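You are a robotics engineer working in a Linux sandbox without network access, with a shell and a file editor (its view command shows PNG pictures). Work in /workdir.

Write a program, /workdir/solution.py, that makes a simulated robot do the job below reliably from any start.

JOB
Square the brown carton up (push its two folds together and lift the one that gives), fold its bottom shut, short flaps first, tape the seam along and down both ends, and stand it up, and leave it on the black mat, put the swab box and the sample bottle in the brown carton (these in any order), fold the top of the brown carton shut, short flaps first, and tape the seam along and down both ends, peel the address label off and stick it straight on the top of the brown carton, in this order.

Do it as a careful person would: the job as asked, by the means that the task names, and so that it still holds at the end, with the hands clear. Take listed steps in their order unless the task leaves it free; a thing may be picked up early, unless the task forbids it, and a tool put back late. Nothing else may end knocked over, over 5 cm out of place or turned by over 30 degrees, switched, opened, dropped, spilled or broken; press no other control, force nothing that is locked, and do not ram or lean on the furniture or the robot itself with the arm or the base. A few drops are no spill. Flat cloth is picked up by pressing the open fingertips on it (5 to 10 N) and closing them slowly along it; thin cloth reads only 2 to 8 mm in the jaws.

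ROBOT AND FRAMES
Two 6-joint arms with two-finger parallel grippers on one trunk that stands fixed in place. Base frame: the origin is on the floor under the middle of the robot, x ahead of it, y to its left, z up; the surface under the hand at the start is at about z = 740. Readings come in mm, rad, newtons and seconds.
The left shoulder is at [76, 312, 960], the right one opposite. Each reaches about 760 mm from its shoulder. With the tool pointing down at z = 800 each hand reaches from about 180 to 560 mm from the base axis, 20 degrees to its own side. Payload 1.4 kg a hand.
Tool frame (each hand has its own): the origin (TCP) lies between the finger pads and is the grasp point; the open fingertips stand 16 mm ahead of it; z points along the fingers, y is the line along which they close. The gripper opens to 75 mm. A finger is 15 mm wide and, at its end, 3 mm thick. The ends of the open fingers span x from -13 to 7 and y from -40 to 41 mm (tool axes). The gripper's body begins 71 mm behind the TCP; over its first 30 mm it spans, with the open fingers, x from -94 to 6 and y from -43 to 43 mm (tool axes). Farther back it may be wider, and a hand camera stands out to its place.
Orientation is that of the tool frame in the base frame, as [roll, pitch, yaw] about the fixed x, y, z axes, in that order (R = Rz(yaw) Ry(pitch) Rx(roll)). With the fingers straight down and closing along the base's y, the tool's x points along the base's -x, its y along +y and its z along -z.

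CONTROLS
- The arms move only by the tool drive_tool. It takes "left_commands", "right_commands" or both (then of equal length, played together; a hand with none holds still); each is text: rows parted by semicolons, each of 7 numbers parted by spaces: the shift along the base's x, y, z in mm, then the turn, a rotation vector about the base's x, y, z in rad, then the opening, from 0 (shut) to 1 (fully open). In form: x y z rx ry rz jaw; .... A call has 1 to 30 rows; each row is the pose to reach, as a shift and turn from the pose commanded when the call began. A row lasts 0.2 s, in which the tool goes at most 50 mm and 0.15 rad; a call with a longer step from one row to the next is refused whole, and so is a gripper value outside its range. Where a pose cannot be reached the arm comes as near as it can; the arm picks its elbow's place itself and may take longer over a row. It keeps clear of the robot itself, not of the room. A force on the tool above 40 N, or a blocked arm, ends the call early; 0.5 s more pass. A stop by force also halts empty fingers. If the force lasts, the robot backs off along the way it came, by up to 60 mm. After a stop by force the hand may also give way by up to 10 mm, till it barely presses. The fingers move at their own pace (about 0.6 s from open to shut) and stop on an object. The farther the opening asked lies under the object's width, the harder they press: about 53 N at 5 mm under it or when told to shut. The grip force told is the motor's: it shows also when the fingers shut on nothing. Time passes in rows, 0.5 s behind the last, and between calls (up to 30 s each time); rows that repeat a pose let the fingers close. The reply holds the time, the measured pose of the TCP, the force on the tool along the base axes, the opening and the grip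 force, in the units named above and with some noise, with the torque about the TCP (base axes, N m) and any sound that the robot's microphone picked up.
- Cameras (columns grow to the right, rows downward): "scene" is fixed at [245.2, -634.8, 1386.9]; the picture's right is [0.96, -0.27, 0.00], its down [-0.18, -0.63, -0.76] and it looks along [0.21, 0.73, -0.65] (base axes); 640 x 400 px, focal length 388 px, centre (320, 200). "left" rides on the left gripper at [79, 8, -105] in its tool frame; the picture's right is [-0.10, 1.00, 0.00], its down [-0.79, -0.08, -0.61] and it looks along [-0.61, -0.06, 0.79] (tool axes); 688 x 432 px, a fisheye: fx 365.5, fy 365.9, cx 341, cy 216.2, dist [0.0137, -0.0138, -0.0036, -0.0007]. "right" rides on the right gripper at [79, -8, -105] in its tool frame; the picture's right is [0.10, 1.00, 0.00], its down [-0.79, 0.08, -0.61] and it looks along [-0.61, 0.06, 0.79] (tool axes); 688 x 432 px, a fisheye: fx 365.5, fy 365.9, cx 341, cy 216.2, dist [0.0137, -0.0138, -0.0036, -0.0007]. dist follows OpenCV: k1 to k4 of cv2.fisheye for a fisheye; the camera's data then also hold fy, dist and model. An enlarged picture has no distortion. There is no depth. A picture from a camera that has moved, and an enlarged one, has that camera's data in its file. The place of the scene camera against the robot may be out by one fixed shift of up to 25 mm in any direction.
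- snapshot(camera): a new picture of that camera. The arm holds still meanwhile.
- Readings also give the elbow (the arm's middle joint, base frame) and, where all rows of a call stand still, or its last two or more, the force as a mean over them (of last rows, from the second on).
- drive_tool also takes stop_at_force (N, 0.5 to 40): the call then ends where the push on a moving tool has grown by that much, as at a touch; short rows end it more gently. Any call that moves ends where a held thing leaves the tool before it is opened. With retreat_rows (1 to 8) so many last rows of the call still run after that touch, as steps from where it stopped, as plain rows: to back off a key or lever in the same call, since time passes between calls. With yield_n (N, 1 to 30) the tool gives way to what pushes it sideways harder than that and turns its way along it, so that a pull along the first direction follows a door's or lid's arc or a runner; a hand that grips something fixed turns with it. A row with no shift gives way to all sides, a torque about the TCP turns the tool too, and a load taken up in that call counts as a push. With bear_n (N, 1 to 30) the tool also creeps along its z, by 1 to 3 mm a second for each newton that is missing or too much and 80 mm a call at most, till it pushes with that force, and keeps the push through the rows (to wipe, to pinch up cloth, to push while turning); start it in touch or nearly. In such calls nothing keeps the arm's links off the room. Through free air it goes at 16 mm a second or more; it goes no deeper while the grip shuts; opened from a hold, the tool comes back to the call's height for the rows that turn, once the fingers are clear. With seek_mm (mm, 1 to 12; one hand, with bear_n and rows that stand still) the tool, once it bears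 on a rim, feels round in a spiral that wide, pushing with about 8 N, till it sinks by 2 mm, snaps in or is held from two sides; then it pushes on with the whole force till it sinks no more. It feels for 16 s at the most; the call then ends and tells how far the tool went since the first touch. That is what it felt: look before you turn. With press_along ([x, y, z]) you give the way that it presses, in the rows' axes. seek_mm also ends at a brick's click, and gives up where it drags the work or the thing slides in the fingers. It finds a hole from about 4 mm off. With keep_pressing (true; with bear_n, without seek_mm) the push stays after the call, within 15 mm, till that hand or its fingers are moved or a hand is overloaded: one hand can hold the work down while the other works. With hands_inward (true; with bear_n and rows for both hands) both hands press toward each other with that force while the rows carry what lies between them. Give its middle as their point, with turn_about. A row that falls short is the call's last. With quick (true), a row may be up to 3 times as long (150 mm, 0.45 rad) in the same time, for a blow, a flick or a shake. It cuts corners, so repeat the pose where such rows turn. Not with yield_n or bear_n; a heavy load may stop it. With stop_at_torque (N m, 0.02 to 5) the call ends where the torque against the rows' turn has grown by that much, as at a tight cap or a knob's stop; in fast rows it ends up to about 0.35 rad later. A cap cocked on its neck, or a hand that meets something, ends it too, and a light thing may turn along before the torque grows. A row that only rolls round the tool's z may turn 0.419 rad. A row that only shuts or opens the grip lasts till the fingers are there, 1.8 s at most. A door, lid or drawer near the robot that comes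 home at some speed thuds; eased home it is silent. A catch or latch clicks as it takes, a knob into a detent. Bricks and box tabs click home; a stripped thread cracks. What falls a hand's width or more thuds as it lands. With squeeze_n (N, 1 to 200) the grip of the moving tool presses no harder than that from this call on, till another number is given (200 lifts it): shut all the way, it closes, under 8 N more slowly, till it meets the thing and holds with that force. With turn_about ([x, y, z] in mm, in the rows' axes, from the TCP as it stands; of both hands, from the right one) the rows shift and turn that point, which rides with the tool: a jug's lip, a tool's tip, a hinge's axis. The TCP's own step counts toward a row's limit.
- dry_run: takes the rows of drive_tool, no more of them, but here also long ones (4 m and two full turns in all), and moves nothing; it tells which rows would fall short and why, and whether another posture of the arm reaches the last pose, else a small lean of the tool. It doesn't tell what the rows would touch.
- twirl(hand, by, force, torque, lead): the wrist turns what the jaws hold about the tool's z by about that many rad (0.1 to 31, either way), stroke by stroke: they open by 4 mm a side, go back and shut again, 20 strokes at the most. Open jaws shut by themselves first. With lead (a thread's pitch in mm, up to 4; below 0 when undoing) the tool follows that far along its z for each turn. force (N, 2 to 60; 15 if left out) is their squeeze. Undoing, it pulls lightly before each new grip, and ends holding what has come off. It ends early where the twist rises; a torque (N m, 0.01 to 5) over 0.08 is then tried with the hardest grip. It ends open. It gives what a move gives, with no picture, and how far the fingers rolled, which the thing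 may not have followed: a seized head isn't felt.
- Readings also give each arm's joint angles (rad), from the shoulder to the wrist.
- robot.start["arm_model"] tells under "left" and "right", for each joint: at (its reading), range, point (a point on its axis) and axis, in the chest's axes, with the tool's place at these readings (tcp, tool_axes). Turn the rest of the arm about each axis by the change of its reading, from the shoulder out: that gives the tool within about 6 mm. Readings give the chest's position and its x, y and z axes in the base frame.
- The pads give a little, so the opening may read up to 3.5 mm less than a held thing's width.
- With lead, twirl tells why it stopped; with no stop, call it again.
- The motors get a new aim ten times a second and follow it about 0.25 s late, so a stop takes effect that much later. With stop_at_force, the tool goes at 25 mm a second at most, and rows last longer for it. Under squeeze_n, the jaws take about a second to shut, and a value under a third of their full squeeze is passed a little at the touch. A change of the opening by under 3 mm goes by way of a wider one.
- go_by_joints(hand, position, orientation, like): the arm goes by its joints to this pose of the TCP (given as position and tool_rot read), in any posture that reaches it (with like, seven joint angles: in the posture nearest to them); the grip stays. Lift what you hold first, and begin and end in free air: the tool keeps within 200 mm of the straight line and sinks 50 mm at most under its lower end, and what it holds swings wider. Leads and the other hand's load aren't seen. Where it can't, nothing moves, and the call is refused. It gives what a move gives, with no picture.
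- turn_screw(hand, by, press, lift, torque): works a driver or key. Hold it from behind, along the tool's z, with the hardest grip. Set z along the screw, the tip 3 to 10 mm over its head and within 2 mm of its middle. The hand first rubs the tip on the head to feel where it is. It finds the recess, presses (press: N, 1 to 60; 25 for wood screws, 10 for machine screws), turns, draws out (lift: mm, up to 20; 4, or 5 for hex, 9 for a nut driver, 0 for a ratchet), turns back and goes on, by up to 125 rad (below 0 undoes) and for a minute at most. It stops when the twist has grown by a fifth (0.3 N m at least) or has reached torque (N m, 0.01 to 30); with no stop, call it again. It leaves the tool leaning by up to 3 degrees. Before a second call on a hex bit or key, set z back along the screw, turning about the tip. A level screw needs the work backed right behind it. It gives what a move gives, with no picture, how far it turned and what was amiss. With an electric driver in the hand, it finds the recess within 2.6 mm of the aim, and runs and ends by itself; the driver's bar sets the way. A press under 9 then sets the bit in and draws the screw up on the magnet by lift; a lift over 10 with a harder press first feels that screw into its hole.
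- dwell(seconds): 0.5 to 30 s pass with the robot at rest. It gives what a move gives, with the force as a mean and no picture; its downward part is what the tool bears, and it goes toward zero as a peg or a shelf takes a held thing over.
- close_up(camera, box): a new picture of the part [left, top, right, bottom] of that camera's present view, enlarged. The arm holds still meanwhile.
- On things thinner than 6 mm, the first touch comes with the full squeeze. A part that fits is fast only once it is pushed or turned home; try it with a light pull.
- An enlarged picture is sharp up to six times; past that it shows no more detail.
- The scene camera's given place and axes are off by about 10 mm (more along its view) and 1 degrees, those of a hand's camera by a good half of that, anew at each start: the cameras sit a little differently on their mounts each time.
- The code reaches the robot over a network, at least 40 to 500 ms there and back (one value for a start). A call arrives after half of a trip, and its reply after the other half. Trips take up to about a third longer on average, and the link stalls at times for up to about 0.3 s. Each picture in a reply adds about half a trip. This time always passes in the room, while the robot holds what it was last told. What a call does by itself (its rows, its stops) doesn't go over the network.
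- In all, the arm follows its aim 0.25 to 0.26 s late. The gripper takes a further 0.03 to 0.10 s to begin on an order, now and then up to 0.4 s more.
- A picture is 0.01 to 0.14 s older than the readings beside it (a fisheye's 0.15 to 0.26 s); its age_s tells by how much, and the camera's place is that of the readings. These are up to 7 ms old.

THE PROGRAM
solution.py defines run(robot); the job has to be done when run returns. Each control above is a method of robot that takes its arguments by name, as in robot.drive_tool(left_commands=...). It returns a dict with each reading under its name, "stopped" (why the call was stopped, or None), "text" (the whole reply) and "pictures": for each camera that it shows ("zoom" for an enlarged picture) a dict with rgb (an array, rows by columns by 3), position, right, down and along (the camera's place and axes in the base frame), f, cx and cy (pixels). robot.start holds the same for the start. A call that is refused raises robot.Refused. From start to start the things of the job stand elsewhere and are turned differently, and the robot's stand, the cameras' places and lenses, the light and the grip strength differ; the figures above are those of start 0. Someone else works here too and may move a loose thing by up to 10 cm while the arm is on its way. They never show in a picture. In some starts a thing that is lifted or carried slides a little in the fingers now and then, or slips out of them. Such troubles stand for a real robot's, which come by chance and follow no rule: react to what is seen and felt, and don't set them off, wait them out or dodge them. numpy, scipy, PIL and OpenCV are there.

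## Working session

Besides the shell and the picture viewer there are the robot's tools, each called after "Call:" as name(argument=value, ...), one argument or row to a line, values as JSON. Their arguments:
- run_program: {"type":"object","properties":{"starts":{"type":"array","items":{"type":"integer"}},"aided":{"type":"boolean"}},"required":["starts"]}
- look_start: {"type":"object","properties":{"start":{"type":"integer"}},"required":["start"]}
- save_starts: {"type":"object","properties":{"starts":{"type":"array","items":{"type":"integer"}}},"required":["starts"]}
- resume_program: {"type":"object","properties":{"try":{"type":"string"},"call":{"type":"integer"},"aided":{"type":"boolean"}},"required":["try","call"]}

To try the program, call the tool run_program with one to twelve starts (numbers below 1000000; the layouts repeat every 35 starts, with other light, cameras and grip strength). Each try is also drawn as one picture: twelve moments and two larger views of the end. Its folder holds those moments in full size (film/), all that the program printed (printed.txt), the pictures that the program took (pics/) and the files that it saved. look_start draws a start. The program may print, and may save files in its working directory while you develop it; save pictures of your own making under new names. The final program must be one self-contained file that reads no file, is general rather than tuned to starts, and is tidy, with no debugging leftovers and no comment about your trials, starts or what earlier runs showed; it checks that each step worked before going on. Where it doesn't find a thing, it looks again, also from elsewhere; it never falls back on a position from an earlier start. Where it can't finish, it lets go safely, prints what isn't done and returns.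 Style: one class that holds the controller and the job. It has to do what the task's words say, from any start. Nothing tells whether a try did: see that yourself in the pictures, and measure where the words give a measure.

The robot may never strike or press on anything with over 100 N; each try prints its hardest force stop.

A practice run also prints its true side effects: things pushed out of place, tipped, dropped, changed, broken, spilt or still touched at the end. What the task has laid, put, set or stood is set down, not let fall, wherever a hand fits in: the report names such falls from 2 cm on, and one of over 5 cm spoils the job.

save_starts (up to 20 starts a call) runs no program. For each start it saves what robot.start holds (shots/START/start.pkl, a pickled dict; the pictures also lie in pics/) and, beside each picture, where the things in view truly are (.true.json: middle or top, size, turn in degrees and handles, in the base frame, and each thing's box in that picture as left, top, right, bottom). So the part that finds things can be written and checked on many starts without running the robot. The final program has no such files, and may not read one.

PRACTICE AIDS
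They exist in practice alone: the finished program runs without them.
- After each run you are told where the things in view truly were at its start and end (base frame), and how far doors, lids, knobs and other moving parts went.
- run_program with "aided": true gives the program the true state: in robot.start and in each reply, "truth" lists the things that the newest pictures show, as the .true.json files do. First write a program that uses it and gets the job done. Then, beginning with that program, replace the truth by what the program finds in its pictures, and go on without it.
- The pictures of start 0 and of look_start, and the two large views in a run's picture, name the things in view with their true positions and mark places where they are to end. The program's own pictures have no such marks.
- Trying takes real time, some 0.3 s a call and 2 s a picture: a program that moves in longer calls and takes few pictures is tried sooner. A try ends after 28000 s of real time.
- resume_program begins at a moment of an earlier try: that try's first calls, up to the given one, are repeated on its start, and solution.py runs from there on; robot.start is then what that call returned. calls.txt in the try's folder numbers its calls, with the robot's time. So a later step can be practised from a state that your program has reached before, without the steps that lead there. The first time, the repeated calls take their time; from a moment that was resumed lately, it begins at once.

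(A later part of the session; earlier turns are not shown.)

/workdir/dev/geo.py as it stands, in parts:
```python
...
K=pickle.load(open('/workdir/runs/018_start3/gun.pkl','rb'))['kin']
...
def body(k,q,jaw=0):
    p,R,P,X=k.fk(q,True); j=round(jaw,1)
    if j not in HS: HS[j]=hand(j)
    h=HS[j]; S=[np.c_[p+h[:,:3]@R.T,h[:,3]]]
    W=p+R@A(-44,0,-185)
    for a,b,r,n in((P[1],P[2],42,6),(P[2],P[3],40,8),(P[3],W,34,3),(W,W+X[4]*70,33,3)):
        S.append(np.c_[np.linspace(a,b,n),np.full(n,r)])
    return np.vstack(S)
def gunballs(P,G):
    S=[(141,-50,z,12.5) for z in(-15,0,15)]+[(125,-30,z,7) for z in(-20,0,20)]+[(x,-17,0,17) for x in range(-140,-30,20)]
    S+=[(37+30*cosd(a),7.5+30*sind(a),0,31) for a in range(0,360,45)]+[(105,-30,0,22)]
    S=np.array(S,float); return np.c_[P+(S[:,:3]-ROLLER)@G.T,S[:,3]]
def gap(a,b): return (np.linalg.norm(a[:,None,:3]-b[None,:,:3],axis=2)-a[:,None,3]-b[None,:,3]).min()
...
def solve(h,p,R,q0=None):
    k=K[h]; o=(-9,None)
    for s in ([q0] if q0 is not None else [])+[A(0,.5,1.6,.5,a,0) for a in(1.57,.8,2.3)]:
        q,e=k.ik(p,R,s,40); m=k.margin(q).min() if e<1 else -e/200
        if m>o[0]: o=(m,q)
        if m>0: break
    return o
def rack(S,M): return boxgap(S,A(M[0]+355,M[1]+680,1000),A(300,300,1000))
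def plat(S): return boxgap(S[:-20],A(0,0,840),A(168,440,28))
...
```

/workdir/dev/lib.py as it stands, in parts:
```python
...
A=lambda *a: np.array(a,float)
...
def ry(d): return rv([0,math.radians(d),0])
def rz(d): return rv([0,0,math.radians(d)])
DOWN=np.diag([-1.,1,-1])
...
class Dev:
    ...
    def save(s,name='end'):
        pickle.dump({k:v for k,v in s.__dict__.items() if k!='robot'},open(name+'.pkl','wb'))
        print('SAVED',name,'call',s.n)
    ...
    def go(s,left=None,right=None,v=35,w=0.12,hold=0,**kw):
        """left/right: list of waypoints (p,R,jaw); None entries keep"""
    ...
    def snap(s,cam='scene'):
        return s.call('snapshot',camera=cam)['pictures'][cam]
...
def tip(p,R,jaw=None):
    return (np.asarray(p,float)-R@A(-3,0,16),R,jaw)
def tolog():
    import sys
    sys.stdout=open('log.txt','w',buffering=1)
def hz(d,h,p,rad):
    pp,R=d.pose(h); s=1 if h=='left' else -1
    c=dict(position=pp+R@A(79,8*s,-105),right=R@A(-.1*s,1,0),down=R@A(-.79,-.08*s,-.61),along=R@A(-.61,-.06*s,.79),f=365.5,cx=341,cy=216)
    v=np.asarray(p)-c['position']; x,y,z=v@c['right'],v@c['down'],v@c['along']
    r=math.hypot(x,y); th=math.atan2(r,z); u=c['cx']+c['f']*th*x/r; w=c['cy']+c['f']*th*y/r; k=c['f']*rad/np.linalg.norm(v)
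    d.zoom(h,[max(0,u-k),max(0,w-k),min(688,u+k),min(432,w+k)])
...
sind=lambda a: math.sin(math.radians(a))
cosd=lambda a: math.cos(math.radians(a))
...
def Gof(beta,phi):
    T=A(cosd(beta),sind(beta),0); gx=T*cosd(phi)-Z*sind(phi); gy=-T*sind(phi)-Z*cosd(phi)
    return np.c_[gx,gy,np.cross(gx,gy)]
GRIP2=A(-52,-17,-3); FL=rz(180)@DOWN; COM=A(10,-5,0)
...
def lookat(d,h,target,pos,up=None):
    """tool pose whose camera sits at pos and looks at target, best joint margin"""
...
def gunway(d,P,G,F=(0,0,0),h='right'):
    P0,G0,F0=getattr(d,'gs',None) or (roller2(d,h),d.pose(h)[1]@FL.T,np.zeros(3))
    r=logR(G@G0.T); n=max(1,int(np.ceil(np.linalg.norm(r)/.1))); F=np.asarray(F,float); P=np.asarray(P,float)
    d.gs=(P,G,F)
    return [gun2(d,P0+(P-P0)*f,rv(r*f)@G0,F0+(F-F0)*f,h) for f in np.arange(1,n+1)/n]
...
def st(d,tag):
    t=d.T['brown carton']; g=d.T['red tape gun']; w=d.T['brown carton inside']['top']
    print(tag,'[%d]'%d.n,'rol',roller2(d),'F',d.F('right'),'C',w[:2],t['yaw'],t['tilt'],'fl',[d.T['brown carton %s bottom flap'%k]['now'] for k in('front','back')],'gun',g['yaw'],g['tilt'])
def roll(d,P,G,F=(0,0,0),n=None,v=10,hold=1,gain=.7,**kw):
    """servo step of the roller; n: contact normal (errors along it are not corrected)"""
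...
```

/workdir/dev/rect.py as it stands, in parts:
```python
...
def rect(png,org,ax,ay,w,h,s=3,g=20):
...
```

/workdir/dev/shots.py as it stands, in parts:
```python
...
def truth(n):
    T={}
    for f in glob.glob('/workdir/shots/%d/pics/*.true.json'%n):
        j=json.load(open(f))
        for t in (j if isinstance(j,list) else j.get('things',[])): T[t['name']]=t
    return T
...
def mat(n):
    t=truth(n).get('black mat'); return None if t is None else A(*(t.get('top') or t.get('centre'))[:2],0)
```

View /workdir/view/a.png

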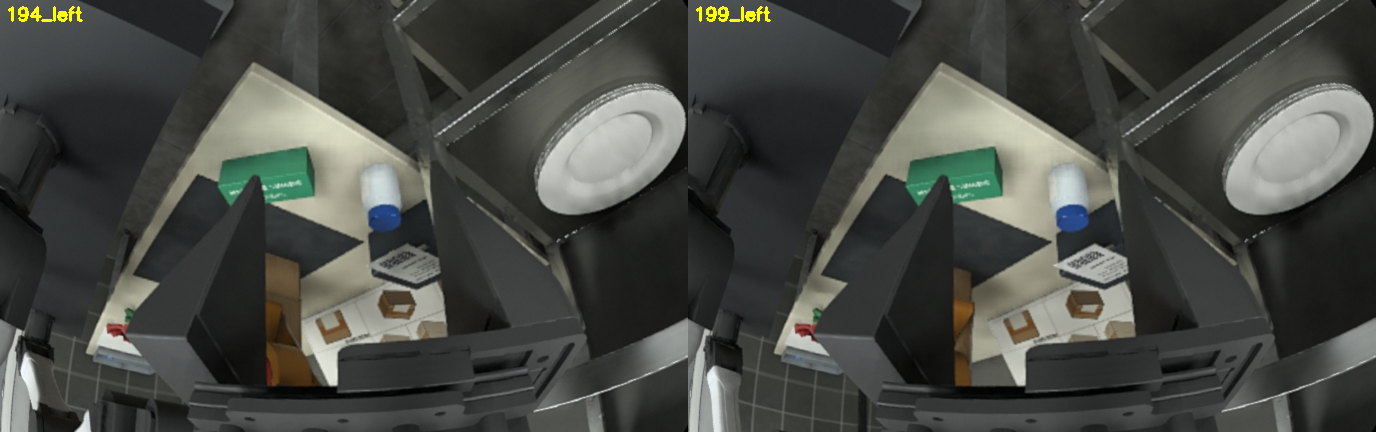

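View /workdir/runs/038_start3/film.png

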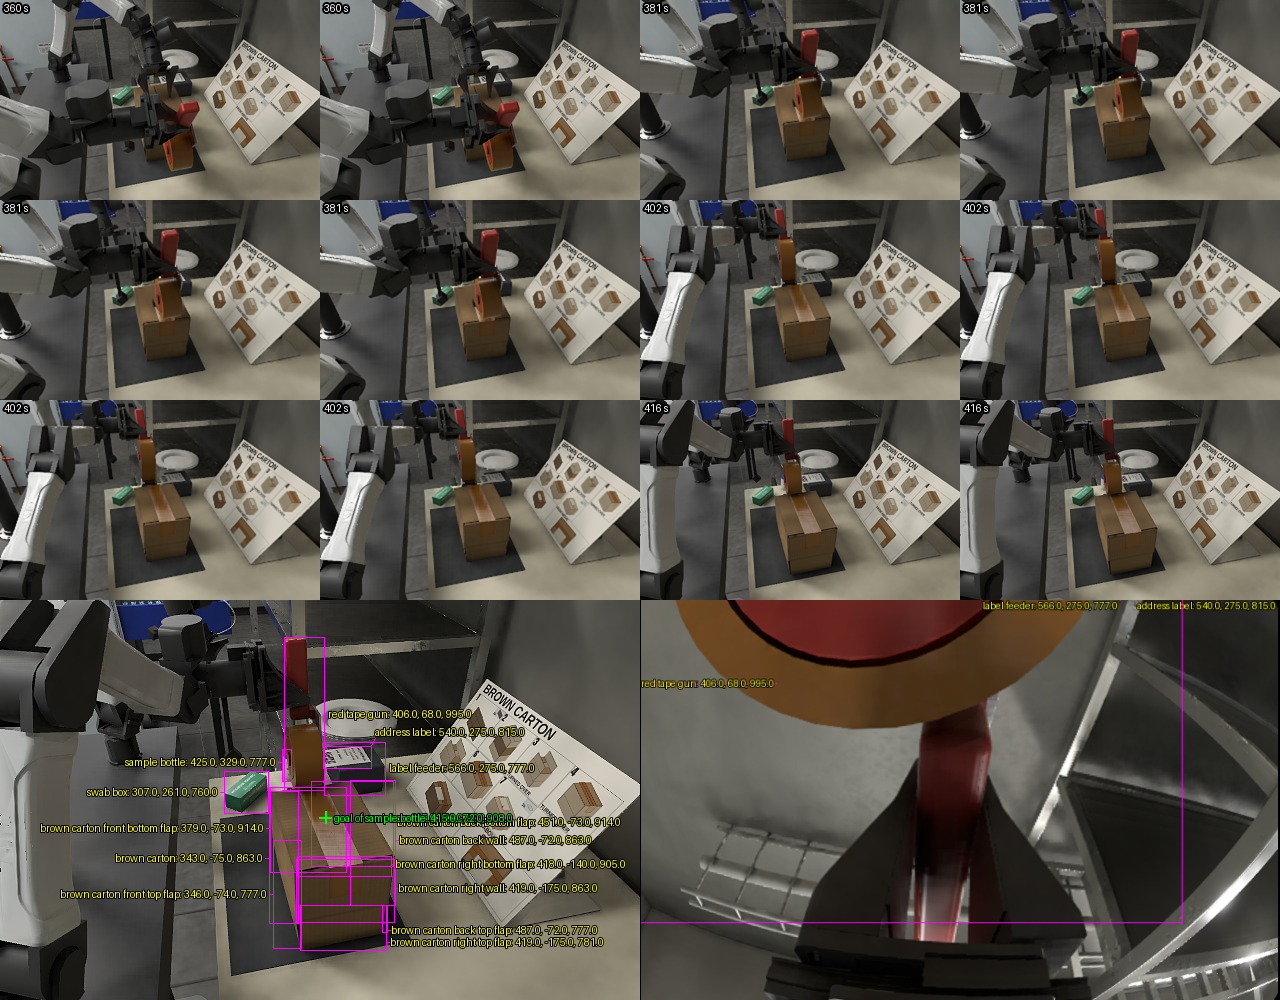

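```bash
cd /workdir; ls runs/038_start3/film; cat runs/038_start3/printed.txt | tail -5 | cut -c1-600
```

```text
00_360s.png
01_360s.png
02_381s.png
03_381s.png
04_381s.png
05_381s.png
06_402s.png
07_402s.png
08_402s.png
09_402s.png
10_416s.png
11_416s.png
```

```bash
cd /workdir; ls runs/017_start3/pics runs/016_start3/pics runs/015_start3/pics runs/005_start3/pics | head -70; cat dev/rect.py; cat dev/shots.py
```

```text
runs/005_start3/pics:
000_left.json
000_left.png
000_right.json
000_right.png
000_scene.json
000_scene.png
002_zoom.json
002_zoom.png
004_zoom.json
004_zoom.png
005_right.json
005_right.png
008_zoom.json
008_zoom.png
010_zoom.json
010_zoom.png
013_zoom.json
013_zoom.png
032_right.json
032_right.png
034_right.json
034_right.png
036_right.json
036_right.png

runs/015_start3/pics:
052_zoom.json
052_zoom.png
067_zoom.json
067_zoom.png

runs/016_start3/pics:
053_zoom.json
053_zoom.png
070_zoom.json
070_zoom.png

runs/017_start3/pics:
000_left.json
000_left.png
000_right.json
000_right.png
000_scene.json
000_scene.png
002_zoom.json
002_zoom.png
005_zoom.json
005_zoom.png
007_zoom.json
007_zoom.png
011_right.json
011_right.png
013_right.json
013_right.png
014_zoom.json
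014_zoom.png
017_right.json
017_right.png
019_right.json
019_right.png
import sys,json,pickle,cv2,numpy as np
sys.path.insert(0,'/workdir/dev')
from lib import *
def proj(c,P):
    P=np.asarray(P,float)-np.array(c['position'])
    x,y,z=P@np.array(c['right']),P@np.array(c['down']),P@np.array(c['along'])
    if c.get('dist') is not None and c.get('model')=='fisheye':
        r=np.hypot(x,y)+1e-9; t=np.arctan2(r,z); k=c['dist']; td=t*(1+k[0]*t**2+k[1]*t**4+k[2]*t**6+k[3]*t**8)
        return c['cx']+c['f']*td*x/r, c['cy']+c.get('fy',c['f'])*td*y/r
    return c['cx']+c['f']*x/z,c['cy']+c.get('fy',c['f'])*y/z
def rect(png,org,ax,ay,w,h,s=3,g=20):
    c=json.load(open(png[:-4]+'.json')); im=cv2.imread(png)
    us,vs=np.meshgrid(np.arange(w[0],w[1],1/s),np.arange(h[0],h[1],1/s))
    u,v=proj(c,org+us[...,None]*ax+vs[...,None]*ay)
    o=cv2.remap(im,u.astype('f4'),v.astype('f4'),cv2.INTER_CUBIC)
    o=np.clip(255*(o/255.)**.7,0,255).astype('u1')
    for a in range(int(np.ceil(w[0]/g))*g,w[1],g):
        x=int((a-w[0])*s); cv2.line(o,(x,0),(x,o.shape[0]),(0,255,255) if a==0 else (160,160,0),1); cv2.putText(o,str(a),(x+2,12),0,.4,(0,0,255),1)
    for a in range(int(np.ceil(h[0]/g))*g,h[1],g):
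        x=int((a-h[0])*s); cv2.line(o,(0,x),(o.shape[1],x),(0,255,255) if a==0 else (160,160,0),1); cv2.putText(o,str(a),(2,x-2),0,.4,(0,0,255),1)
    return o
import sys,glob; sys.path.insert(0,'/workdir/dev')
from rect import *
def truth(n):
    T={}
    for f in glob.glob('/workdir/shots/%d/pics/*.true.json'%n):
        j=json.load(open(f))
        for t in (j if isinstance(j,list) else j.get('things',[])): T[t['name']]=t
    return T
def cam(n,c='scene'): return json.load(open('/workdir/shots/%d/pics/000_%s.json'%(n,c)))
def img(n,c='scene'): return cv2.imread('/workdir/shots/%d/pics/000_%s.png'%(n,c))
def mat(n):
    t=truth(n).get('black mat'); return None if t is None else A(*(t.get('top') or t.get('centre'))[:2],0)
```

```bash
cd /workdir; python3 - <<'E'
import sys; sys.path.insert(0,'dev')
from rect import *
G=rz(10); C=A(414,-296,769)
ims=[]
for f in ('011_right','013_right','014_zoom'):
    c=json.load(open('runs/017_start3/pics/%s.json'%f)); print(f,G.T@(np.array(c['position'])-C))
    ims.append(rect('runs/017_start3/pics/%s.png'%f,C+A(0,0,24),G[:,0],-G[:,1],(-60,170),(-80,80),s=2.6))
cv2.imwrite('view/a.png',np.hstack(ims))
E
```

```text
011_right [ 18.2 -14.  222.1]
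013_right [ 57.8 -20.6 181.9]
014_zoom [ 57.1 -20.8 181.1]
```

View /workdir/view/a.png

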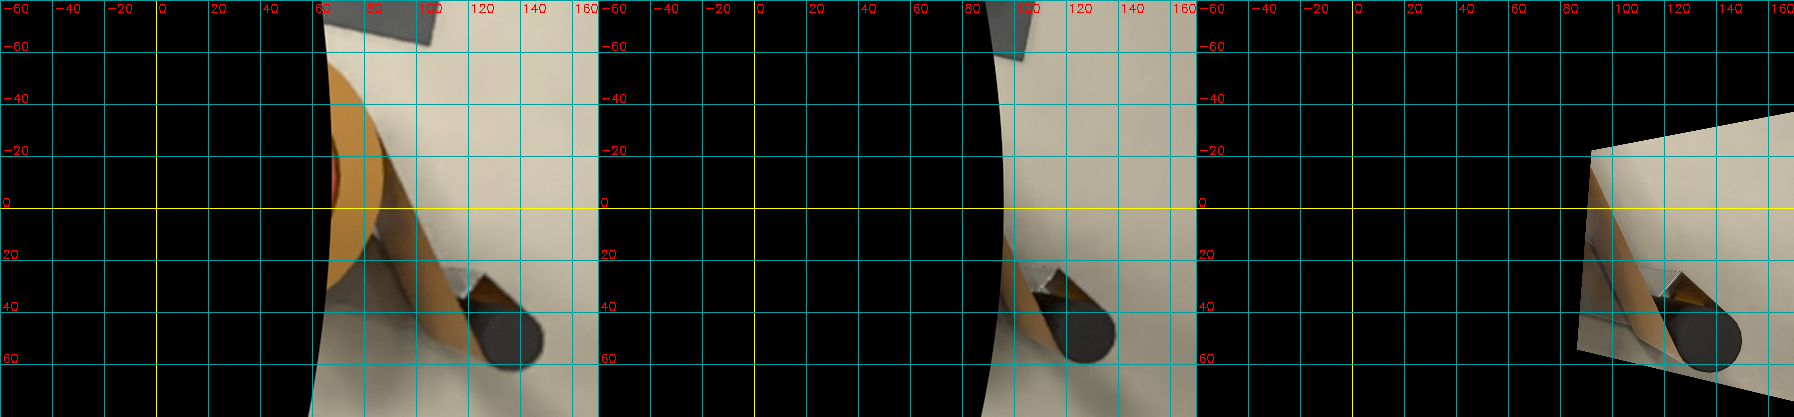

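```bash
cd /workdir; python3 - <<'E'
s=open('dev/lib.py').read()
s=s.replace("""    t=d.T['brown carton']; g=d.T['red tape gun']; w=d.T['brown carton inside']['top']""","""    t=d.T['brown carton']; g=d.T['red tape gun']; w=[t['centre'],'' if 'brown carton' in d.seen else 'OLD']""")
open('dev/lib.py','w').write(s)
E
cat > solution.py <<'E'
import sys; sys.path.insert(0,'/workdir/dev')
from geo import *
def run(robot):
    tolog()
    d=Dev(robot,'/workdir/runs/038_start3/past.pkl'); d.strict=0
    C=A(414,-21,916); E=C[1]-103.5; Y=A(0,1,0); X=414; E2=E+207
    G=Gof(90,136); d.gb=d.gb+A(0,5,0)
    for z in(912,895,880,870):
        roll(d,(X,E2+20,z),G,(0,0,-2),v=7,gain=.4); st(d,'down')
    d.save('down')
    for phi in(128,120,114,108,102,96,90):
        r=roll(d,(X,E2+24,870),Gof(90,phi),(0,0,-2),v=7,gain=.4); st(d,'cut %d'%phi)
        if 'snap' in r['text']: break
    G=Gof(90,120)
    roll(d,(X,E2+60,880),G); st(d,'off')
    roll(d,(X,E2+60,980),G); st(d,'off')
    d.go(right=gunway(d,(X,-200,990),Gof(90,80))); st(d,'off')
    d.save('cut')
    p=lookat(d,'left',A(414,E2,890),A(340,260,930))
    d.go(left=p); d.snap('left'); hz(d,'left',A(414,E2,890),80)
E
```

```text
(no output)
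```

Call:
resume_program(
  try="runs/038_start3",
  call=141,
  aided=true,
)

```text
start 3: the program ran to its end; ended at 423 s after 13 calls; force stops 0; side effects: tape gun is still touched; picture: runs/039_start3/film.png
truly, at the start (base frame, mm): brown carton middle [380.0, 70.0, 744.0], turned -90.0 degrees; black mat top [385.0, 0.0, 742.0], turned -90.0 degrees; swab box middle [307.0, 259.0, 760.0], turned 50.0 degrees; brown carton inside top [335.0, 70.0, 815.0], turned -90.0 degrees; sample bottle middle [425.0, 329.0, 777.0], turned 29.0 degrees; address label middle [540.0, 275.0, 815.0], turned -90.0 degrees; brown carton back bottom flap middle [294.0, -70.0, 753.0], turned to 0.0 degrees (shut 90.0, open 0.0); brown carton front bottom flap middle [294.0, 70.0, 744.0], turned to 0.0 degrees (shut 90.0, open 0.0); brown carton right bottom flap middle [298.0, -100.0, 746.0], turned to -0.0 degrees (shut 90.0, open 0.0); brown carton left bottom flap middle [298.0, 100.0, 750.0], turned to 0.0 degrees (shut 90.0, open 0.0); brown carton back wall middle [380.0, -70.0, 753.0], turned to 178.0 degrees (shut 90.0, open 0.0); brown carton right wall middle [380.0, -100.0, 746.0], turned to 2.0 degrees (shut 90.0, open 0.0); brown carton left wall middle [380.0, 100.0, 750.0], turned to 2.0 degrees (shut 90.0, open 0.0); brown carton back top flap middle [466.0, -70.0, 753.0], turned to 0.0 degrees (shut 90.0, open 0.0); brown carton left top flap middle [462.0, 100.0, 750.0], turned to 0.0 degrees (shut 90.0, open 0.0); brown carton right top flap middle [462.0, -100.0, 746.0], turned to -0.0 degrees (shut 90.0, open 0.0)
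truly, at the end (base frame, mm): brown carton middle [344.0, -22.0, 863.0], turned -90.0 degrees; swab box middle [307.0, 261.0, 760.0], turned 49.0 degrees; brown carton inside top [415.0, -22.0, 908.0], turned -90.0 degrees; sample bottle middle [425.0, 329.0, 777.0], turned 29.0 degrees; address label middle [540.0, 275.0, 815.0], turned -90.0 degrees; red tape gun middle [407.0, -277.0, 1129.0], turned 76.0 degrees; brown carton left wall middle [415.0, 79.0, 863.0], turned to 88.7 degrees (shut 90.0, open 0.0); brown carton left bottom flap middle [415.0, 44.0, 905.0], turned to 99.0 degrees (shut 90.0, open 0.0); brown carton left top flap middle [416.0, 78.0, 781.0], turned to 1.0 degrees (shut 90.0, open 0.0); brown carton front bottom flap middle [379.0, -22.0, 914.0], turned to 90.8 degrees (shut 90.0, open 0.0); brown carton back bottom flap middle [451.0, -25.0, 914.0], turned to 90.0 degrees (shut 90.0, open 0.0); brown carton back wall middle [487.0, -25.0, 863.0], turned to 91.3 degrees (shut 90.0, open 0.0); brown carton front top flap middle [347.0, -22.0, 777.0], turned to 5.0 degrees (shut 90.0, open 0.0); brown carton right bottom flap middle [416.0, -90.0, 905.0], turned to 97.8 degrees (shut 90.0, open 0.0); brown carton back top flap middle [487.0, -25.0, 777.0], turned to 0.0 degrees (shut 90.0, open 0.0); label feeder middle [566.0, 275.0, 777.0], turned -90.0 degrees
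truly, parts that move: brown carton back bottom flap turns from 90 (shut) to 0 (open) degrees: 0 at the start, 0 to 90.1 on the way, 90 at the end; brown carton front bottom flap turns from 90 (shut) to 0 (open) degrees: 0 at the start, 0 to 90.8 on the way, 90.8 at the end; brown carton right bottom flap turns from 90 (shut) to 0 (open) degrees: -0 at the start, -0 to 97.9 on the way, 97.8 at the end; brown carton left bottom flap turns from 90 (shut) to 0 (open) degrees: 0 at the start, 0 to 99 on the way, 99 at the end; brown carton back wall turns from 90 (shut) to 0 (open) degrees: 178 at the start, 91.3 to 178 on the way, 91.3 at the end; brown carton right wall turns from 90 (shut) to 0 (open) degrees: 2 at the start, 2 to 88.7 on the way, 88.7 at the end; brown carton left wall turns from 90 (shut) to 0 (open) degrees: 2 at the start, 2 to 88.7 on the way, 88.7 at the end; brown carton back top flap turns from 90 (shut) to 0 (open) degrees: 0 at the start, -2.9 to 0 on the way, 0 at the end
```

```bash
cd /workdir; K=2 C=2 S=1 ./last
```

```text
/workdir/runs/039_start3
down [142] rol [409.6 101.8 904.9] F [ 1.2  4.2 -3.6] C [[344.0, -21.0, 863.0], ''] -90.0 90 fl [90.8, 90.0] gun -90.0 91
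down [143] rol [410.7 102.2 893.6] F [-0.7  0.  -3.7] C [[344.0, -21.0, 863.0], ''] -90.0 90 fl [90.8, 90.0] gun -90.0 91
down [144] rol [410.8 102.8 878.2] F [ 0.3  2.2 -2.2] C [[344.0, -21.0, 863.0], ''] -90.0 90 fl [90.8, 90.0] gun -90.0 91
down [145] rol [412.8 100.7 869.9] F [-2.  -2.4 -3. ] C [[344.0, -21.0, 863.0], ''] -90.0 90 fl [90.8, 90.0] gun -90.0 91
SAVED down call 145
cut 128 [146] rol [412.8 105.1 869.2] F [ 1.1  4.4 -4.9] C [[344.0, -21.0, 863.0], ''] -90.0 90 fl [90.8, 90.0] gun -90.0 91
cut 120 [147] rol [413.  103.6 871.3] F [ 0.6  0.3 -5. ] C [[344.0, -21.0, 863.0], ''] -90.0 90 fl [90.8, 90.0] gun -90.0 91
   [148] heard: snap
cut 114 [148] rol [413.7 105.1 870.2] F [ 1.3  3.9 -4.6] C [[344.0, -22.0, 863.0], ''] -90.0 90 fl [90.8, 90.0] gun -89.0 91
off [149] rol [416.4 139.7 886.5] F [-2.5 -4.3 -4.9] C [[344.0, -22.0, 863.0], ''] -90.0 90 fl [90.8, 90.0] gun -89.0 91
   [150] right hand out of reach, approached as far as the arm can: row 9 (row 9: the arm is stretched; short by 10.0 mm and 0.0 rad)
off [150] rol [413.8 138.8 961.3] F [-1.3 -3.5 -3.3] C [[344.0, -22.0, 863.0], ''] -90.0 90 fl [90.8, 90.0] gun -89.0 91
off [151] rol [ 414.6 -204.5  996.7] F [ 2.2  0.4 -3.9] C [[344.0, -22.0, 863.0], ''] -90.0 90 fl [90.8, 90.0] gun 75.0 92
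SAVED cut call 151
```

View /workdir/view/a.png

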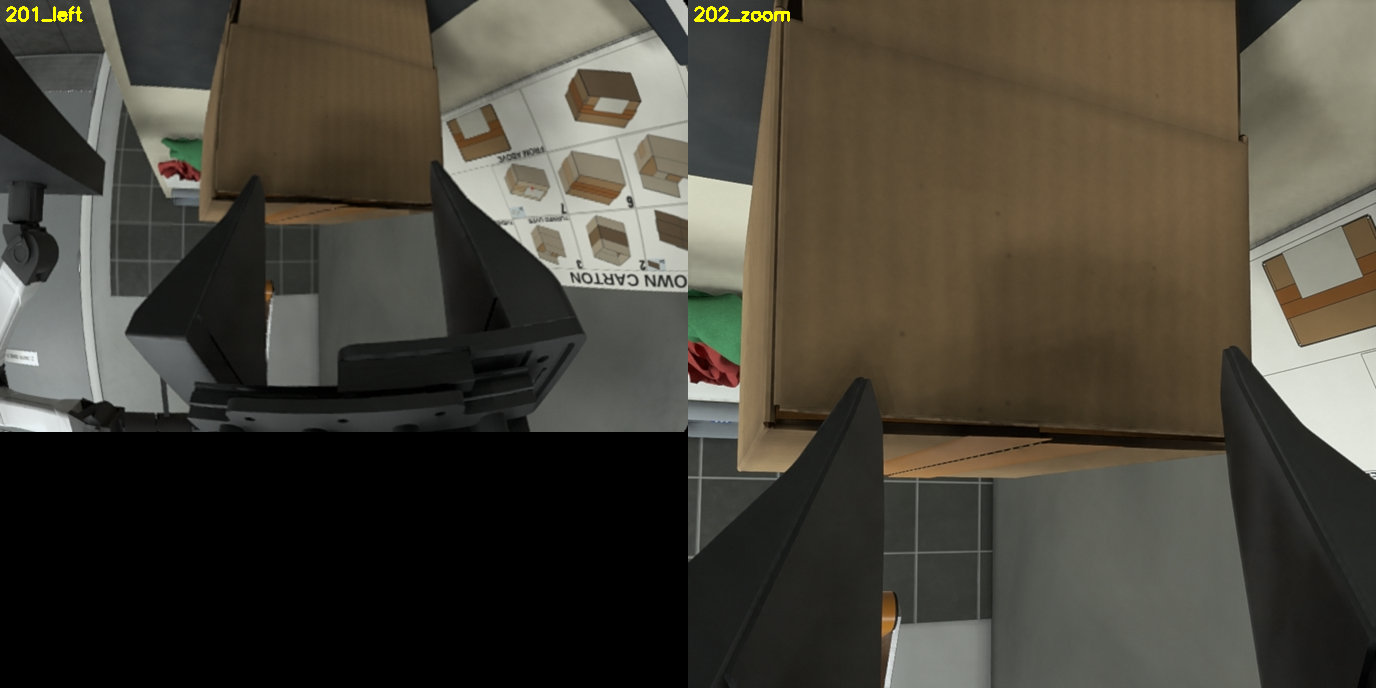

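```bash
cd /workdir
cat > solution.py <<'E'
import sys; sys.path.insert(0,'/workdir/dev')
from geo import *
def run(robot):
    tolog()
    d=Dev(robot,'/workdir/runs/038_start3/past.pkl'); d.strict=0
    C=A(414,-21,916); E=C[1]-103.5; Y=A(0,1,0); X=414; E2=E+207
    G=Gof(90,140); d.gb=d.gb+A(0,5,0)
    for y,z in((20,912),(14,905),(9,895),(4,883),(-1,871),(-6,859),(-10,850)):
        roll(d,(X,E2+y,z),G,(0,0,-2),v=4,gain=.4); st(d,'down')
    d.save('down')
    for phi in(132,126,120,114,108):
        r=roll(d,(X,E2-5,850),Gof(90,phi),(0,0,-2),v=7,gain=.4); st(d,'cut %d'%phi)
        if 'snap' in r['text']: break
    G=Gof(90,110)
    roll(d,(X,E2+70,880),G); st(d,'off')
    roll(d,(X,E2+70,960),G); st(d,'off')
    d.go(right=gunway(d,(X,-200,990),Gof(90,80))); st(d,'off')
    d.save('cut')
    p=lookat(d,'left',A(414,E2,890),A(340,260,960))
    d.go(left=p); d.snap('left')
E
```

```text
(no output)
```

Call:
resume_program(
  try="runs/038_start3",
  call=141,
  aided=true,
)

```text
start 3: the program ran to its end; ended at 433 s after 17 calls; force stops 0; side effects: tape gun is still touched; picture: runs/040_start3/film.png
truly, at the start (base frame, mm): brown carton middle [380.0, 70.0, 744.0], turned -90.0 degrees; black mat top [385.0, 0.0, 742.0], turned -90.0 degrees; swab box middle [307.0, 259.0, 760.0], turned 50.0 degrees; brown carton inside top [335.0, 70.0, 815.0], turned -90.0 degrees; sample bottle middle [425.0, 329.0, 777.0], turned 29.0 degrees; address label middle [540.0, 275.0, 815.0], turned -90.0 degrees; brown carton back bottom flap middle [294.0, -70.0, 753.0], turned to 0.0 degrees (shut 90.0, open 0.0); brown carton front bottom flap middle [294.0, 70.0, 744.0], turned to 0.0 degrees (shut 90.0, open 0.0); brown carton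 right bottom flap middle [298.0, -100.0, 746.0], turned to -0.0 degrees (shut 90.0, open 0.0); brown carton left bottom flap middle [298.0, 100.0, 750.0], turned to 0.0 degrees (shut 90.0, open 0.0); brown carton back wall middle [380.0, -70.0, 753.0], turned to 178.0 degrees (shut 90.0, open 0.0); brown carton right wall middle [380.0, -100.0, 746.0], turned to 2.0 degrees (shut 90.0, open 0.0); brown carton left wall middle [380.0, 100.0, 750.0], turned to 2.0 degrees (shut 90.0, open 0.0); brown carton back top flap middle [466.0, -70.0, 753.0], turned to 0.0 degrees (shut 90.0, open 0.0); brown carton left top flap middle [462.0, 100.0, 750.0], turned to 0.0 degrees (shut 90.0, open 0.0); brown carton right top flap middle [462.0, -100.0, 746.0], turned to -0.0 degrees (shut 90.0, open 0.0)
truly, at the end (base frame, mm): brown carton middle [340.0, -76.0, 863.0], turned -88.0 degrees; black mat top [385.0, 0.0, 742.0], turned -90.0 degrees; swab box middle [307.0, 261.0, 760.0], turned 49.0 degrees; brown carton inside top [412.0, -74.0, 908.0], turned -88.0 degrees; sample bottle middle [425.0, 329.0, 777.0], turned 29.0 degrees; address label middle [540.0, 275.0, 815.0], turned -90.0 degrees; red tape gun middle [409.0, -274.0, 1121.0], turned 80.0 degrees; brown carton left wall middle [409.0, 26.0, 863.0], turned to 88.7 degrees (shut 90.0, open 0.0); brown carton left bottom flap middle [409.0, -9.0, 905.0], turned to 98.6 degrees (shut 90.0, open 0.0); brown carton left top flap middle [409.0, 25.0, 781.0], turned to 1.0 degrees (shut 90.0, open 0.0); brown carton front bottom flap middle [376.0, -75.0, 914.0], turned to 90.7 degrees (shut 90.0, open 0.0); brown carton back bottom flap middle [448.0, -76.0, 914.0], turned to 89.9 degrees (shut 90.0, open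 0.0); brown carton back wall middle [484.0, -75.0, 863.0], turned to 91.3 degrees (shut 90.0, open 0.0); brown carton front top flap middle [343.0, -76.0, 777.0], turned to 5.0 degrees (shut 90.0, open 0.0); label feeder middle [566.0, 275.0, 777.0], turned -90.0 degrees; brown carton back top flap middle [484.0, -75.0, 777.0], turned to 0.0 degrees (shut 90.0, open 0.0)
truly, parts that move: brown carton back bottom flap turns from 90 (shut) to 0 (open) degrees: 0 at the start, 0 to 90.1 on the way, 89.9 at the end; brown carton front bottom flap turns from 90 (shut) to 0 (open) degrees: 0 at the start, 0 to 90.8 on the way, 90.7 at the end; brown carton right bottom flap turns from 90 (shut) to 0 (open) degrees: -0 at the start, -0 to 97.9 on the way, 97.5 at the end; brown carton left bottom flap turns from 90 (shut) to 0 (open) degrees: 0 at the start, 0 to 99 on the way, 98.6 at the end; brown carton back wall turns from 90 (shut) to 0 (open) degrees: 178 at the start, 91.3 to 178 on the way, 91.3 at the end; brown carton right wall turns from 90 (shut) to 0 (open) degrees: 2 at the start, 2 to 88.7 on the way, 88.7 at the end; brown carton left wall turns from 90 (shut) to 0 (open) degrees: 2 at the start, 2 to 88.7 on the way, 88.7 at the end; brown carton back top flap turns from 90 (shut) to 0 (open) degrees: 0 at the start, -2.9 to 0 on the way, 0 at the end
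```

```bash
cd /workdir; K=1 C=1 S=1 ./last
```

```text
/workdir/runs/040_start3
down [142] rol [409.8 101.2 907.4] F [-1.6 -4.7 -4.1] C [[344.0, -21.0, 863.0], ''] -90.0 90 fl [90.8, 90.0] gun -90.0 91
down [143] rol [410.1  96.  900.7] F [ 1.2  5.1 -4.6] C [[343.0, -22.0, 863.0], ''] -90.0 90 fl [90.8, 90.0] gun -90.0 91
down [144] rol [411.4  91.9 892.6] F [ 2.7 10.  -4.1] C [[343.0, -26.0, 863.0], ''] -89.0 90 fl [90.8, 90.0] gun -90.0 91
down [145] rol [413.4  86.3 881.4] F [ 0.2 -1.  -3.9] C [[342.0, -33.0, 863.0], ''] -89.0 90 fl [90.8, 90.0] gun -90.0 91
down [146] rol [414.3  83.  868.4] F [ 1.5  4.9 -4.4] C [[342.0, -36.0, 863.0], ''] -89.0 90 fl [90.8, 90.0] gun -90.0 91
down [147] rol [413.3  77.7 857.4] F [ 1.6  4.6 -3.4] C [[341.0, -41.0, 863.0], ''] -89.0 90 fl [90.8, 90.0] gun -90.0 91
down [148] rol [413.6  72.7 848.8] F [ 0.3  3.3 -4.8] C [[341.0, -47.0, 863.0], ''] -90.0 90 fl [90.8, 90.0] gun -90.0 91
SAVED down call 148
cut 132 [149] rol [413.   74.1 852.4] F [ 1.8  4.3 -4.2] C [[341.0, -47.0, 863.0], ''] -90.0 90 fl [90.8, 90.0] gun -90.0 91
cut 126 [150] rol [414.4  74.9 852. ] F [ 1.2  4.1 -5.6] C [[341.0, -52.0, 863.0], ''] -89.0 90 fl [90.8, 90.0] gun -89.0 91
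cut 120 [151] rol [414.6  76.  852.3] F [ 0.5  3.8 -4.3] C [[340.0, -58.0, 863.0], ''] -89.0 90 fl [90.8, 89.9] gun -89.0 91
cut 114 [152] rol [413.6  76.8 851.7] F [ 0.8  2.8 -3.8] C [[340.0, -66.0, 863.0], ''] -88.0 90 fl [90.8, 89.9] gun -88.0 91
cut 108 [153] rol [413.3  75.5 851.5] F [ 0.7  3.2 -4. ] C [[340.0, -76.0, 863.0], ''] -88.0 90 fl [90.7, 89.9] gun -88.0 91
   [154] heard: snap
off [154] rol [414.4 151.7 885. ] F [-2.1 -6.2 -4.9] C [[340.0, -76.0, 863.0], ''] -88.0 90 fl [90.7, 89.9] gun -88.0 91
off [155] rol [414.8 151.2 961.1] F [ 4.5  7.4 -2.1] C [[340.0, -76.0, 863.0], ''] -88.0 90 fl [90.7, 89.9] gun -88.0 91
off [156] rol [ 415.5 -199.6  989.9] F [ 2.4  0.5 -1.4] C [[340.0, -76.0, 863.0], ''] -88.0 90 fl [90.7, 89.9] gun 80.0 92
SAVED cut call 156
```

View /workdir/view/a.png

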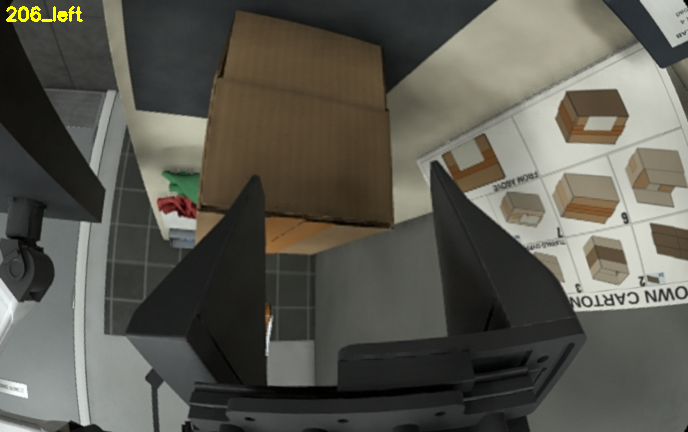

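```bash
cd /workdir
cd dev; python3 - <<'E'
from shots import *
for n in range(35):
    T=truth(n); m=mat(n)
    def f(k):
        t=T.get(k)
        if t is None: return None
        c=np.array(t.get('centre') or t.get('top'))
        return (*((c-m)[:2] if m is not None else c[:2]).astype(int).tolist(),int(t['yaw']))
    print(n,None if m is None else m[:2],'card',f('carton leaflet'),(T.get('carton leaflet') or {}).get('size'),(T.get('carton leaflet') or {}).get('foot_top_z'),'gun',f('red tape gun'),'box',f('swab box'),'bot',f('sample bottle'),'lab',f('address label'),'C',f('brown carton'))
print(sorted({k for n in range(35) for k in truth(n) if not k.startswith('brown')}))
E
cat ../runs/037_start3/calls.txt | tail -3 | cut -c1-300
```

```text
0 [435. -50.] card None None None gun None box (30, 284, 28) bot (-113, 254, -44) lab (156, 280, -86) C (-53, -37, -94)
1 [435. -50.] card None None None gun None box (46, 273, -66) bot (-47, 295, 81) lab (171, 278, -96) C (-65, 45, -90)
2 [485.   0.] card None None None gun (29, -296, 10) box (-37, 270, -179) bot (-127, 228, -94) lab (155, 275, -90) C None
3 [385.   0.] card None None None gun None box (-78, 259, 50) bot (40, 329, 29) lab (155, 275, -90) C (-5, 70, -90)
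4 [435. -50.] card None None None gun (23, -293, 10) box (22, 265, 145) bot (-110, 288, 128) lab (175, 250, -69) C (0, -17, -32)
5 [435. -50.] card None None None gun (46, -293, 12) box (57, 274, 73) bot (-50, 263, 8) lab (146, 280, -93) C (21, 22, -64)
6 [335.   0.] card None None None gun None box (18, 259, -20) bot (-114, 312, -179) lab (191, 285, -92) C (-14, 80, -84)
7 [385.   0.] card None None None gun (81, -333, 0) box (-6, 278, 112) bot (-134, 243, -80) lab (179, 248, -73) C (17, -6, -91)
8 [435.   0.] card None None None gun None box (68, 287, 88) bot (-72, 324, 83) lab (155, 275, -90) C (-5, 70, -90)
9 [435. -50.] card None None None gun (29, -298, 11) box (43, 270, -127) bot (-69, 270, 110) lab (155, 275, -90) C (2, 11, -91)
10 [485.   0.] card None None None gun (48, -293, 12) box (64, 243, 3) bot (-103, 289, 124) lab (168, 289, -90) C (-29, 59, -69)
11 [485. -50.] card None None None gun None box (19, 286, 103) bot (-67, 307, -122) lab (133, 281, -97) C (24, 9, -118)
12 [ 485. -100.] card None None None gun None box (-113, 177, -97) bot (0, 278, -139) lab (142, 279, -101) C (13, 17, -78)
13 [435. -50.] card None None None gun None box (29, 282, 136) bot (-70, 264, -14) lab (162, 274, -92) C (10, 15, -81)
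14 [385. -50.] card None None None gun (43, -319, 4) box (57, 267, 22) bot (-75, 264, 122) lab (165, 279, -90) C (22, 38, -57)
15 [485.   0.] card None None None gun None box (19, 291, -150) bot (-101, 235, 72) lab (150, 279, -91) C (-58, -36, -81)
16 [ 535. -150.] card None None None gun None box (7, 315, 166) bot (-50, 229, -141) lab (170, 263, -101) C (5, -53, -116)
17 [435.   0.] card None None None gun None box (-116, 285, -91) bot (0, 338, 79) lab (134, 278, -110) C (-9, 51, -79)
18 [335. -50.] card None None None gun (29, -296, 10) box (32, 273, 3) bot (-89, 270, 87) lab (191, 261, -89) C (22, 23, -99)
19 [ 485. -100.] card None None None gun None box (71, 261, 86) bot (-28, 289, 78) lab (159, 272, -97) C (0, 39, -78)
20 [435. -50.] card None None None gun (46, -321, 4) box (-35, 301, 17) bot (66, 228, -93) lab (184, 263, -105) C (-7, 23, -68)
21 [435.  50.] card None None None gun (29, -296, 10) box (41, 244, -137) bot (-136, 285, 43) lab (155, 275, -90) C (-5, 70, -90)
22 [385.   0.] card None None None gun None box (-2, 231, -176) bot (-129, 332, -107) lab (155, 275, -90) C (-5, 70, -90)
23 [435. -50.] card None None None gun (58, -316, 5) box (41, 272, 102) bot (-111, 260, -165) lab (138, 286, -90) C (36, 59, -65)
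24 [385.  50.] card None None None gun (110, -324, 3) box (14, 274, 91) bot (-69, 256, -113) lab (103, 281, -88) C (14, 40, -98)
25 [ 485. -150.] card None None None gun None box (-58, 295, -136) bot (174, 94, -168) lab (119, 270, -102) C (-32, 25, -79)
26 [335. -50.] card None None None gun (27, -302, 8) box (26, 263, 72) bot (-83, 322, -164) lab (134, 283, -91) C (8, -5, 26)
27 [435. -50.] card None None None gun (29, -300, 10) box (31, 288, -100) bot (-93, 296, 4) lab (125, 272, -101) C (39, 24, -79)
28 [435.  50.] card None None None gun None box (-76, 283, 9) bot (51, 320, -50) lab (155, 275, -90) C (-5, 70, -90)
29 [385. -50.] card None None None gun None box (57, 275, -18) bot (-70, 277, -132) lab (169, 273, -88) C (11, 60, -107)
30 [435. -50.] card None None None gun None box (27, 291, 83) bot (-121, 261, -89) lab (130, 275, -98) C (26, 39, -104)
31 [335.  50.] card None None None gun (36, -298, 14) box (85, 298, -89) bot (-104, 302, -145) lab (184, 256, -81) C (-10, 14, -89)
32 [485.   0.] card None None None gun (29, -296, 10) box (-15, 242, -171) bot (192, 172, -76) lab (155, 275, -90) C None
33 [ 485. -100.] card None None None gun None box (17, 292, -168) bot (-105, 338, -66) lab (155, 275, -90) C (-5, 70, -90)
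34 [485.  50.] card None None None gun (38, -318, 6) box (25, 278, 146) bot (-96, 269, -112) lab (150, 278, -87) C None
['address label', 'black mat', 'label feeder', 'red tape gun', 'sample bottle', 'swab box']
137 392.1 s snapshot
138 394.4 s drive_tool
139 395.7 s drive_tool
```

```bash
cd /workdir/dev; cat > s6.py <<'E'
from geo import *
import itertools,sys
BASE=np.array([(60,300,z,55) for z in(880,920,960)],float)
def gunpose(P,G): return P+G@(GRIP2-ROLLER),G@FL
def rbody(P,G,q0=None):
    m,q=solve('right',*gunpose(P,G),A(.5,.2,2.2,-.8,1.5,0) if q0 is None else q0)
    return m,q,body(K['right'],q,.3),gunballs(P,G)
if __name__=='__main__':
  m,q,B,Gb=rbody(A(405,75,925),Gof(90,136)); l=tip(A(280,260,960),rz(-70)@ry(-30)@DOWN)
  print('calib',gap(B,body(K['left'],solve('left',l[0],l[1])[1],.9)))
  for Cxy,M in(((420,-30),(435,-50)),((390,-20),(335,50)),((500,-130),(535,-150)),((470,-20),(485,50))):
   for beta in(105,120,135,150,160):
    T=A(cosd(beta),sind(beta),0); N=A(sind(beta),-cosd(beta),0); out=[]
    for top in(916,846):
      C=A(*Cxy,top)
      ms=max((min(rbody(C-116*T+Z*dz,Gof(beta,f))[0] for dz in(-55,20)),f) for f in(60,72,85))
      best=[]
      for f in(140,155,170):
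        Rb=[rbody(C+116*T+Z*dz,Gof(beta,f)) for dz in(-55,-10)]
        mr=min(x[0] for x in Rb)
        if mr<0: continue
        S=np.vstack([np.vstack(x[2:]) for x in Rb]); gb=gap(S,BASE); pl=min(plat(np.vstack([x[3],x[2][:-6],np.zeros((20,4))])) for x in Rb)
        for s,t,yaw,tilt in itertools.product((-60,0),(0,45),(-100,-80,-60,-40),(15,30,45,60)):
            R=rz(yaw)@ry(-tilt)@DOWN; p=tip(C+s*T+t*N,R)[0]
            ml,q=solve('left',p,R)
            if ml<0.1: continue
            L=body(K['left'],q); g=gap(L,S)
            best.append((min(g,rack(L,M),gb,pl+20,mr*200,ml*200),f,s,t,yaw,tilt,round(g),round(gb),round(pl),round(rack(L,M)),round(mr,2),round(ml,2)))
      out.append('start %.2f@%d far %s'%(*ms,' '.join('%g'%round(float(x),2) for x in max(best)) if best else None))
    print(Cxy,beta,' | '.join(out)); sys.stdout.flush()
E
time python3 s6.py
```

```text
calib -21.962453652708557
(420, -30) 105 start 0.51@85 far 11.11 155 0 0 -40 60 11 36 50 278 0.45 0.88 | start 0.35@85 far 18.38 155 0 0 -40 60 18 35 13 278 0.45 0.78
(420, -30) 120 start 0.69@85 far 18.17 170 0 0 -40 60 18 33 26 278 0.51 0.88 | start 0.41@85 far 24.54 140 0 45 -80 45 25 91 46 167 0.45 0.95
(420, -30) 135 start 0.78@85 far 19.47 140 0 45 -80 60 19 120 50 154 0.53 0.73 | start 0.49@85 far 36.45 140 0 45 -80 60 36 103 30 154 0.24 0.73
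(420, -30) 150 start 0.59@85 far 69.38 140 -60 45 -100 60 69 153 50 150 0.44 0.53 | start 0.59@85 far 11.43 140 0 45 -40 45 19 129 28 240 0.06 1.02
(420, -30) 160 start 0.44@85 far 47.93 140 0 45 -60 15 54 185 50 220 0.24 0.38 | start 0.44@85 far None
(390, -20) 105 start 0.42@85 far 7.42 140 0 0 -40 45 7 42 50 286 0.42 1.07 | start 0.26@85 far 7.42 140 0 0 -40 45 7 41 46 286 0.42 0.93
(390, -20) 120 start 0.62@72 far 3.13 140 0 0 -80 45 3 83 50 257 0.6 1.02 | start 0.39@85 far 14.48 140 0 45 -80 45 14 60 18 236 0.46 0.96
(390, -20) 135 start 0.76@85 far 26.52 140 0 45 -80 60 27 101 50 215 0.54 0.74 | start 0.45@85 far 22.86 140 0 45 -80 60 31 82 3 215 0.26 0.74
(390, -20) 150 start 0.62@85 far 70 140 -60 45 -80 60 70 134 50 217 0.46 0.74 | start 0.55@72 far 14.64 140 0 45 -40 45 19 108 1 266 0.07 0.89
(390, -20) 160 start 0.47@85 far 51.92 140 0 45 -60 15 55 170 50 265 0.26 0.47 | start 0.47@85 far None
(500, -130) 105 start 0.76@85 far 41.72 170 0 0 -40 45 42 139 47 287 0.55 1.02 | start 0.44@85 far 33.67 170 0 0 -40 60 35 139 14 290 0.41 1.24
(500, -130) 120 start 0.80@85 far 27.76 170 0 45 -80 60 28 156 27 168 0.27 0.82 | start 0.53@72 far 18 155 0 45 -80 60 18 178 13 168 0.17 0.82
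(500, -130) 135 start 0.60@85 far 38.65 155 0 45 -80 60 39 191 50 162 0.23 0.82 | start 0.60@85 far 16.53 140 0 45 -80 60 28 229 50 162 0.08 0.82
(500, -130) 150 start 0.38@85 far 40.67 140 0 45 -80 60 53 269 50 160 0.2 0.81 | start 0.38@85 far None
(500, -130) 160 start 0.24@85 far 17.5 140 0 45 -40 60 18 300 50 256 0.09 1.41 | start 0.24@85 far None
(470, -20) 105 start 0.68@85 far 40.4 170 0 0 -40 45 40 61 35 355 0.51 1.29 | start 0.41@85 far 39.86 155 -60 0 -40 60 40 75 26 379 0.53 1.11
(470, -20) 120 start 0.77@85 far 28.67 170 0 45 -80 60 29 51 27 248 0.57 0.7 | start 0.48@85 far 32.96 155 0 45 -80 45 34 77 13 253 0.47 0.92
(470, -20) 135 start 0.84@85 far 34.12 170 0 0 -80 60 34 61 23 280 0.28 0.75 | start 0.60@60 far 37.28 140 0 45 -80 45 37 123 50 246 0.29 0.91
(470, -20) 150 start 0.60@85 far 55.94 140 0 45 -100 60 56 170 50 227 0.48 0.5 | start 0.60@85 far 20.62 140 0 45 -40 30 23 148 49 326 0.1 1.04
(470, -20) 160 start 0.45@85 far 65.24 140 0 45 -100 60 77 195 50 224 0.33 0.5 | start 0.45@85 far None
real	1m8.463s
user	1m5.816s
sys	0m2.504s
```

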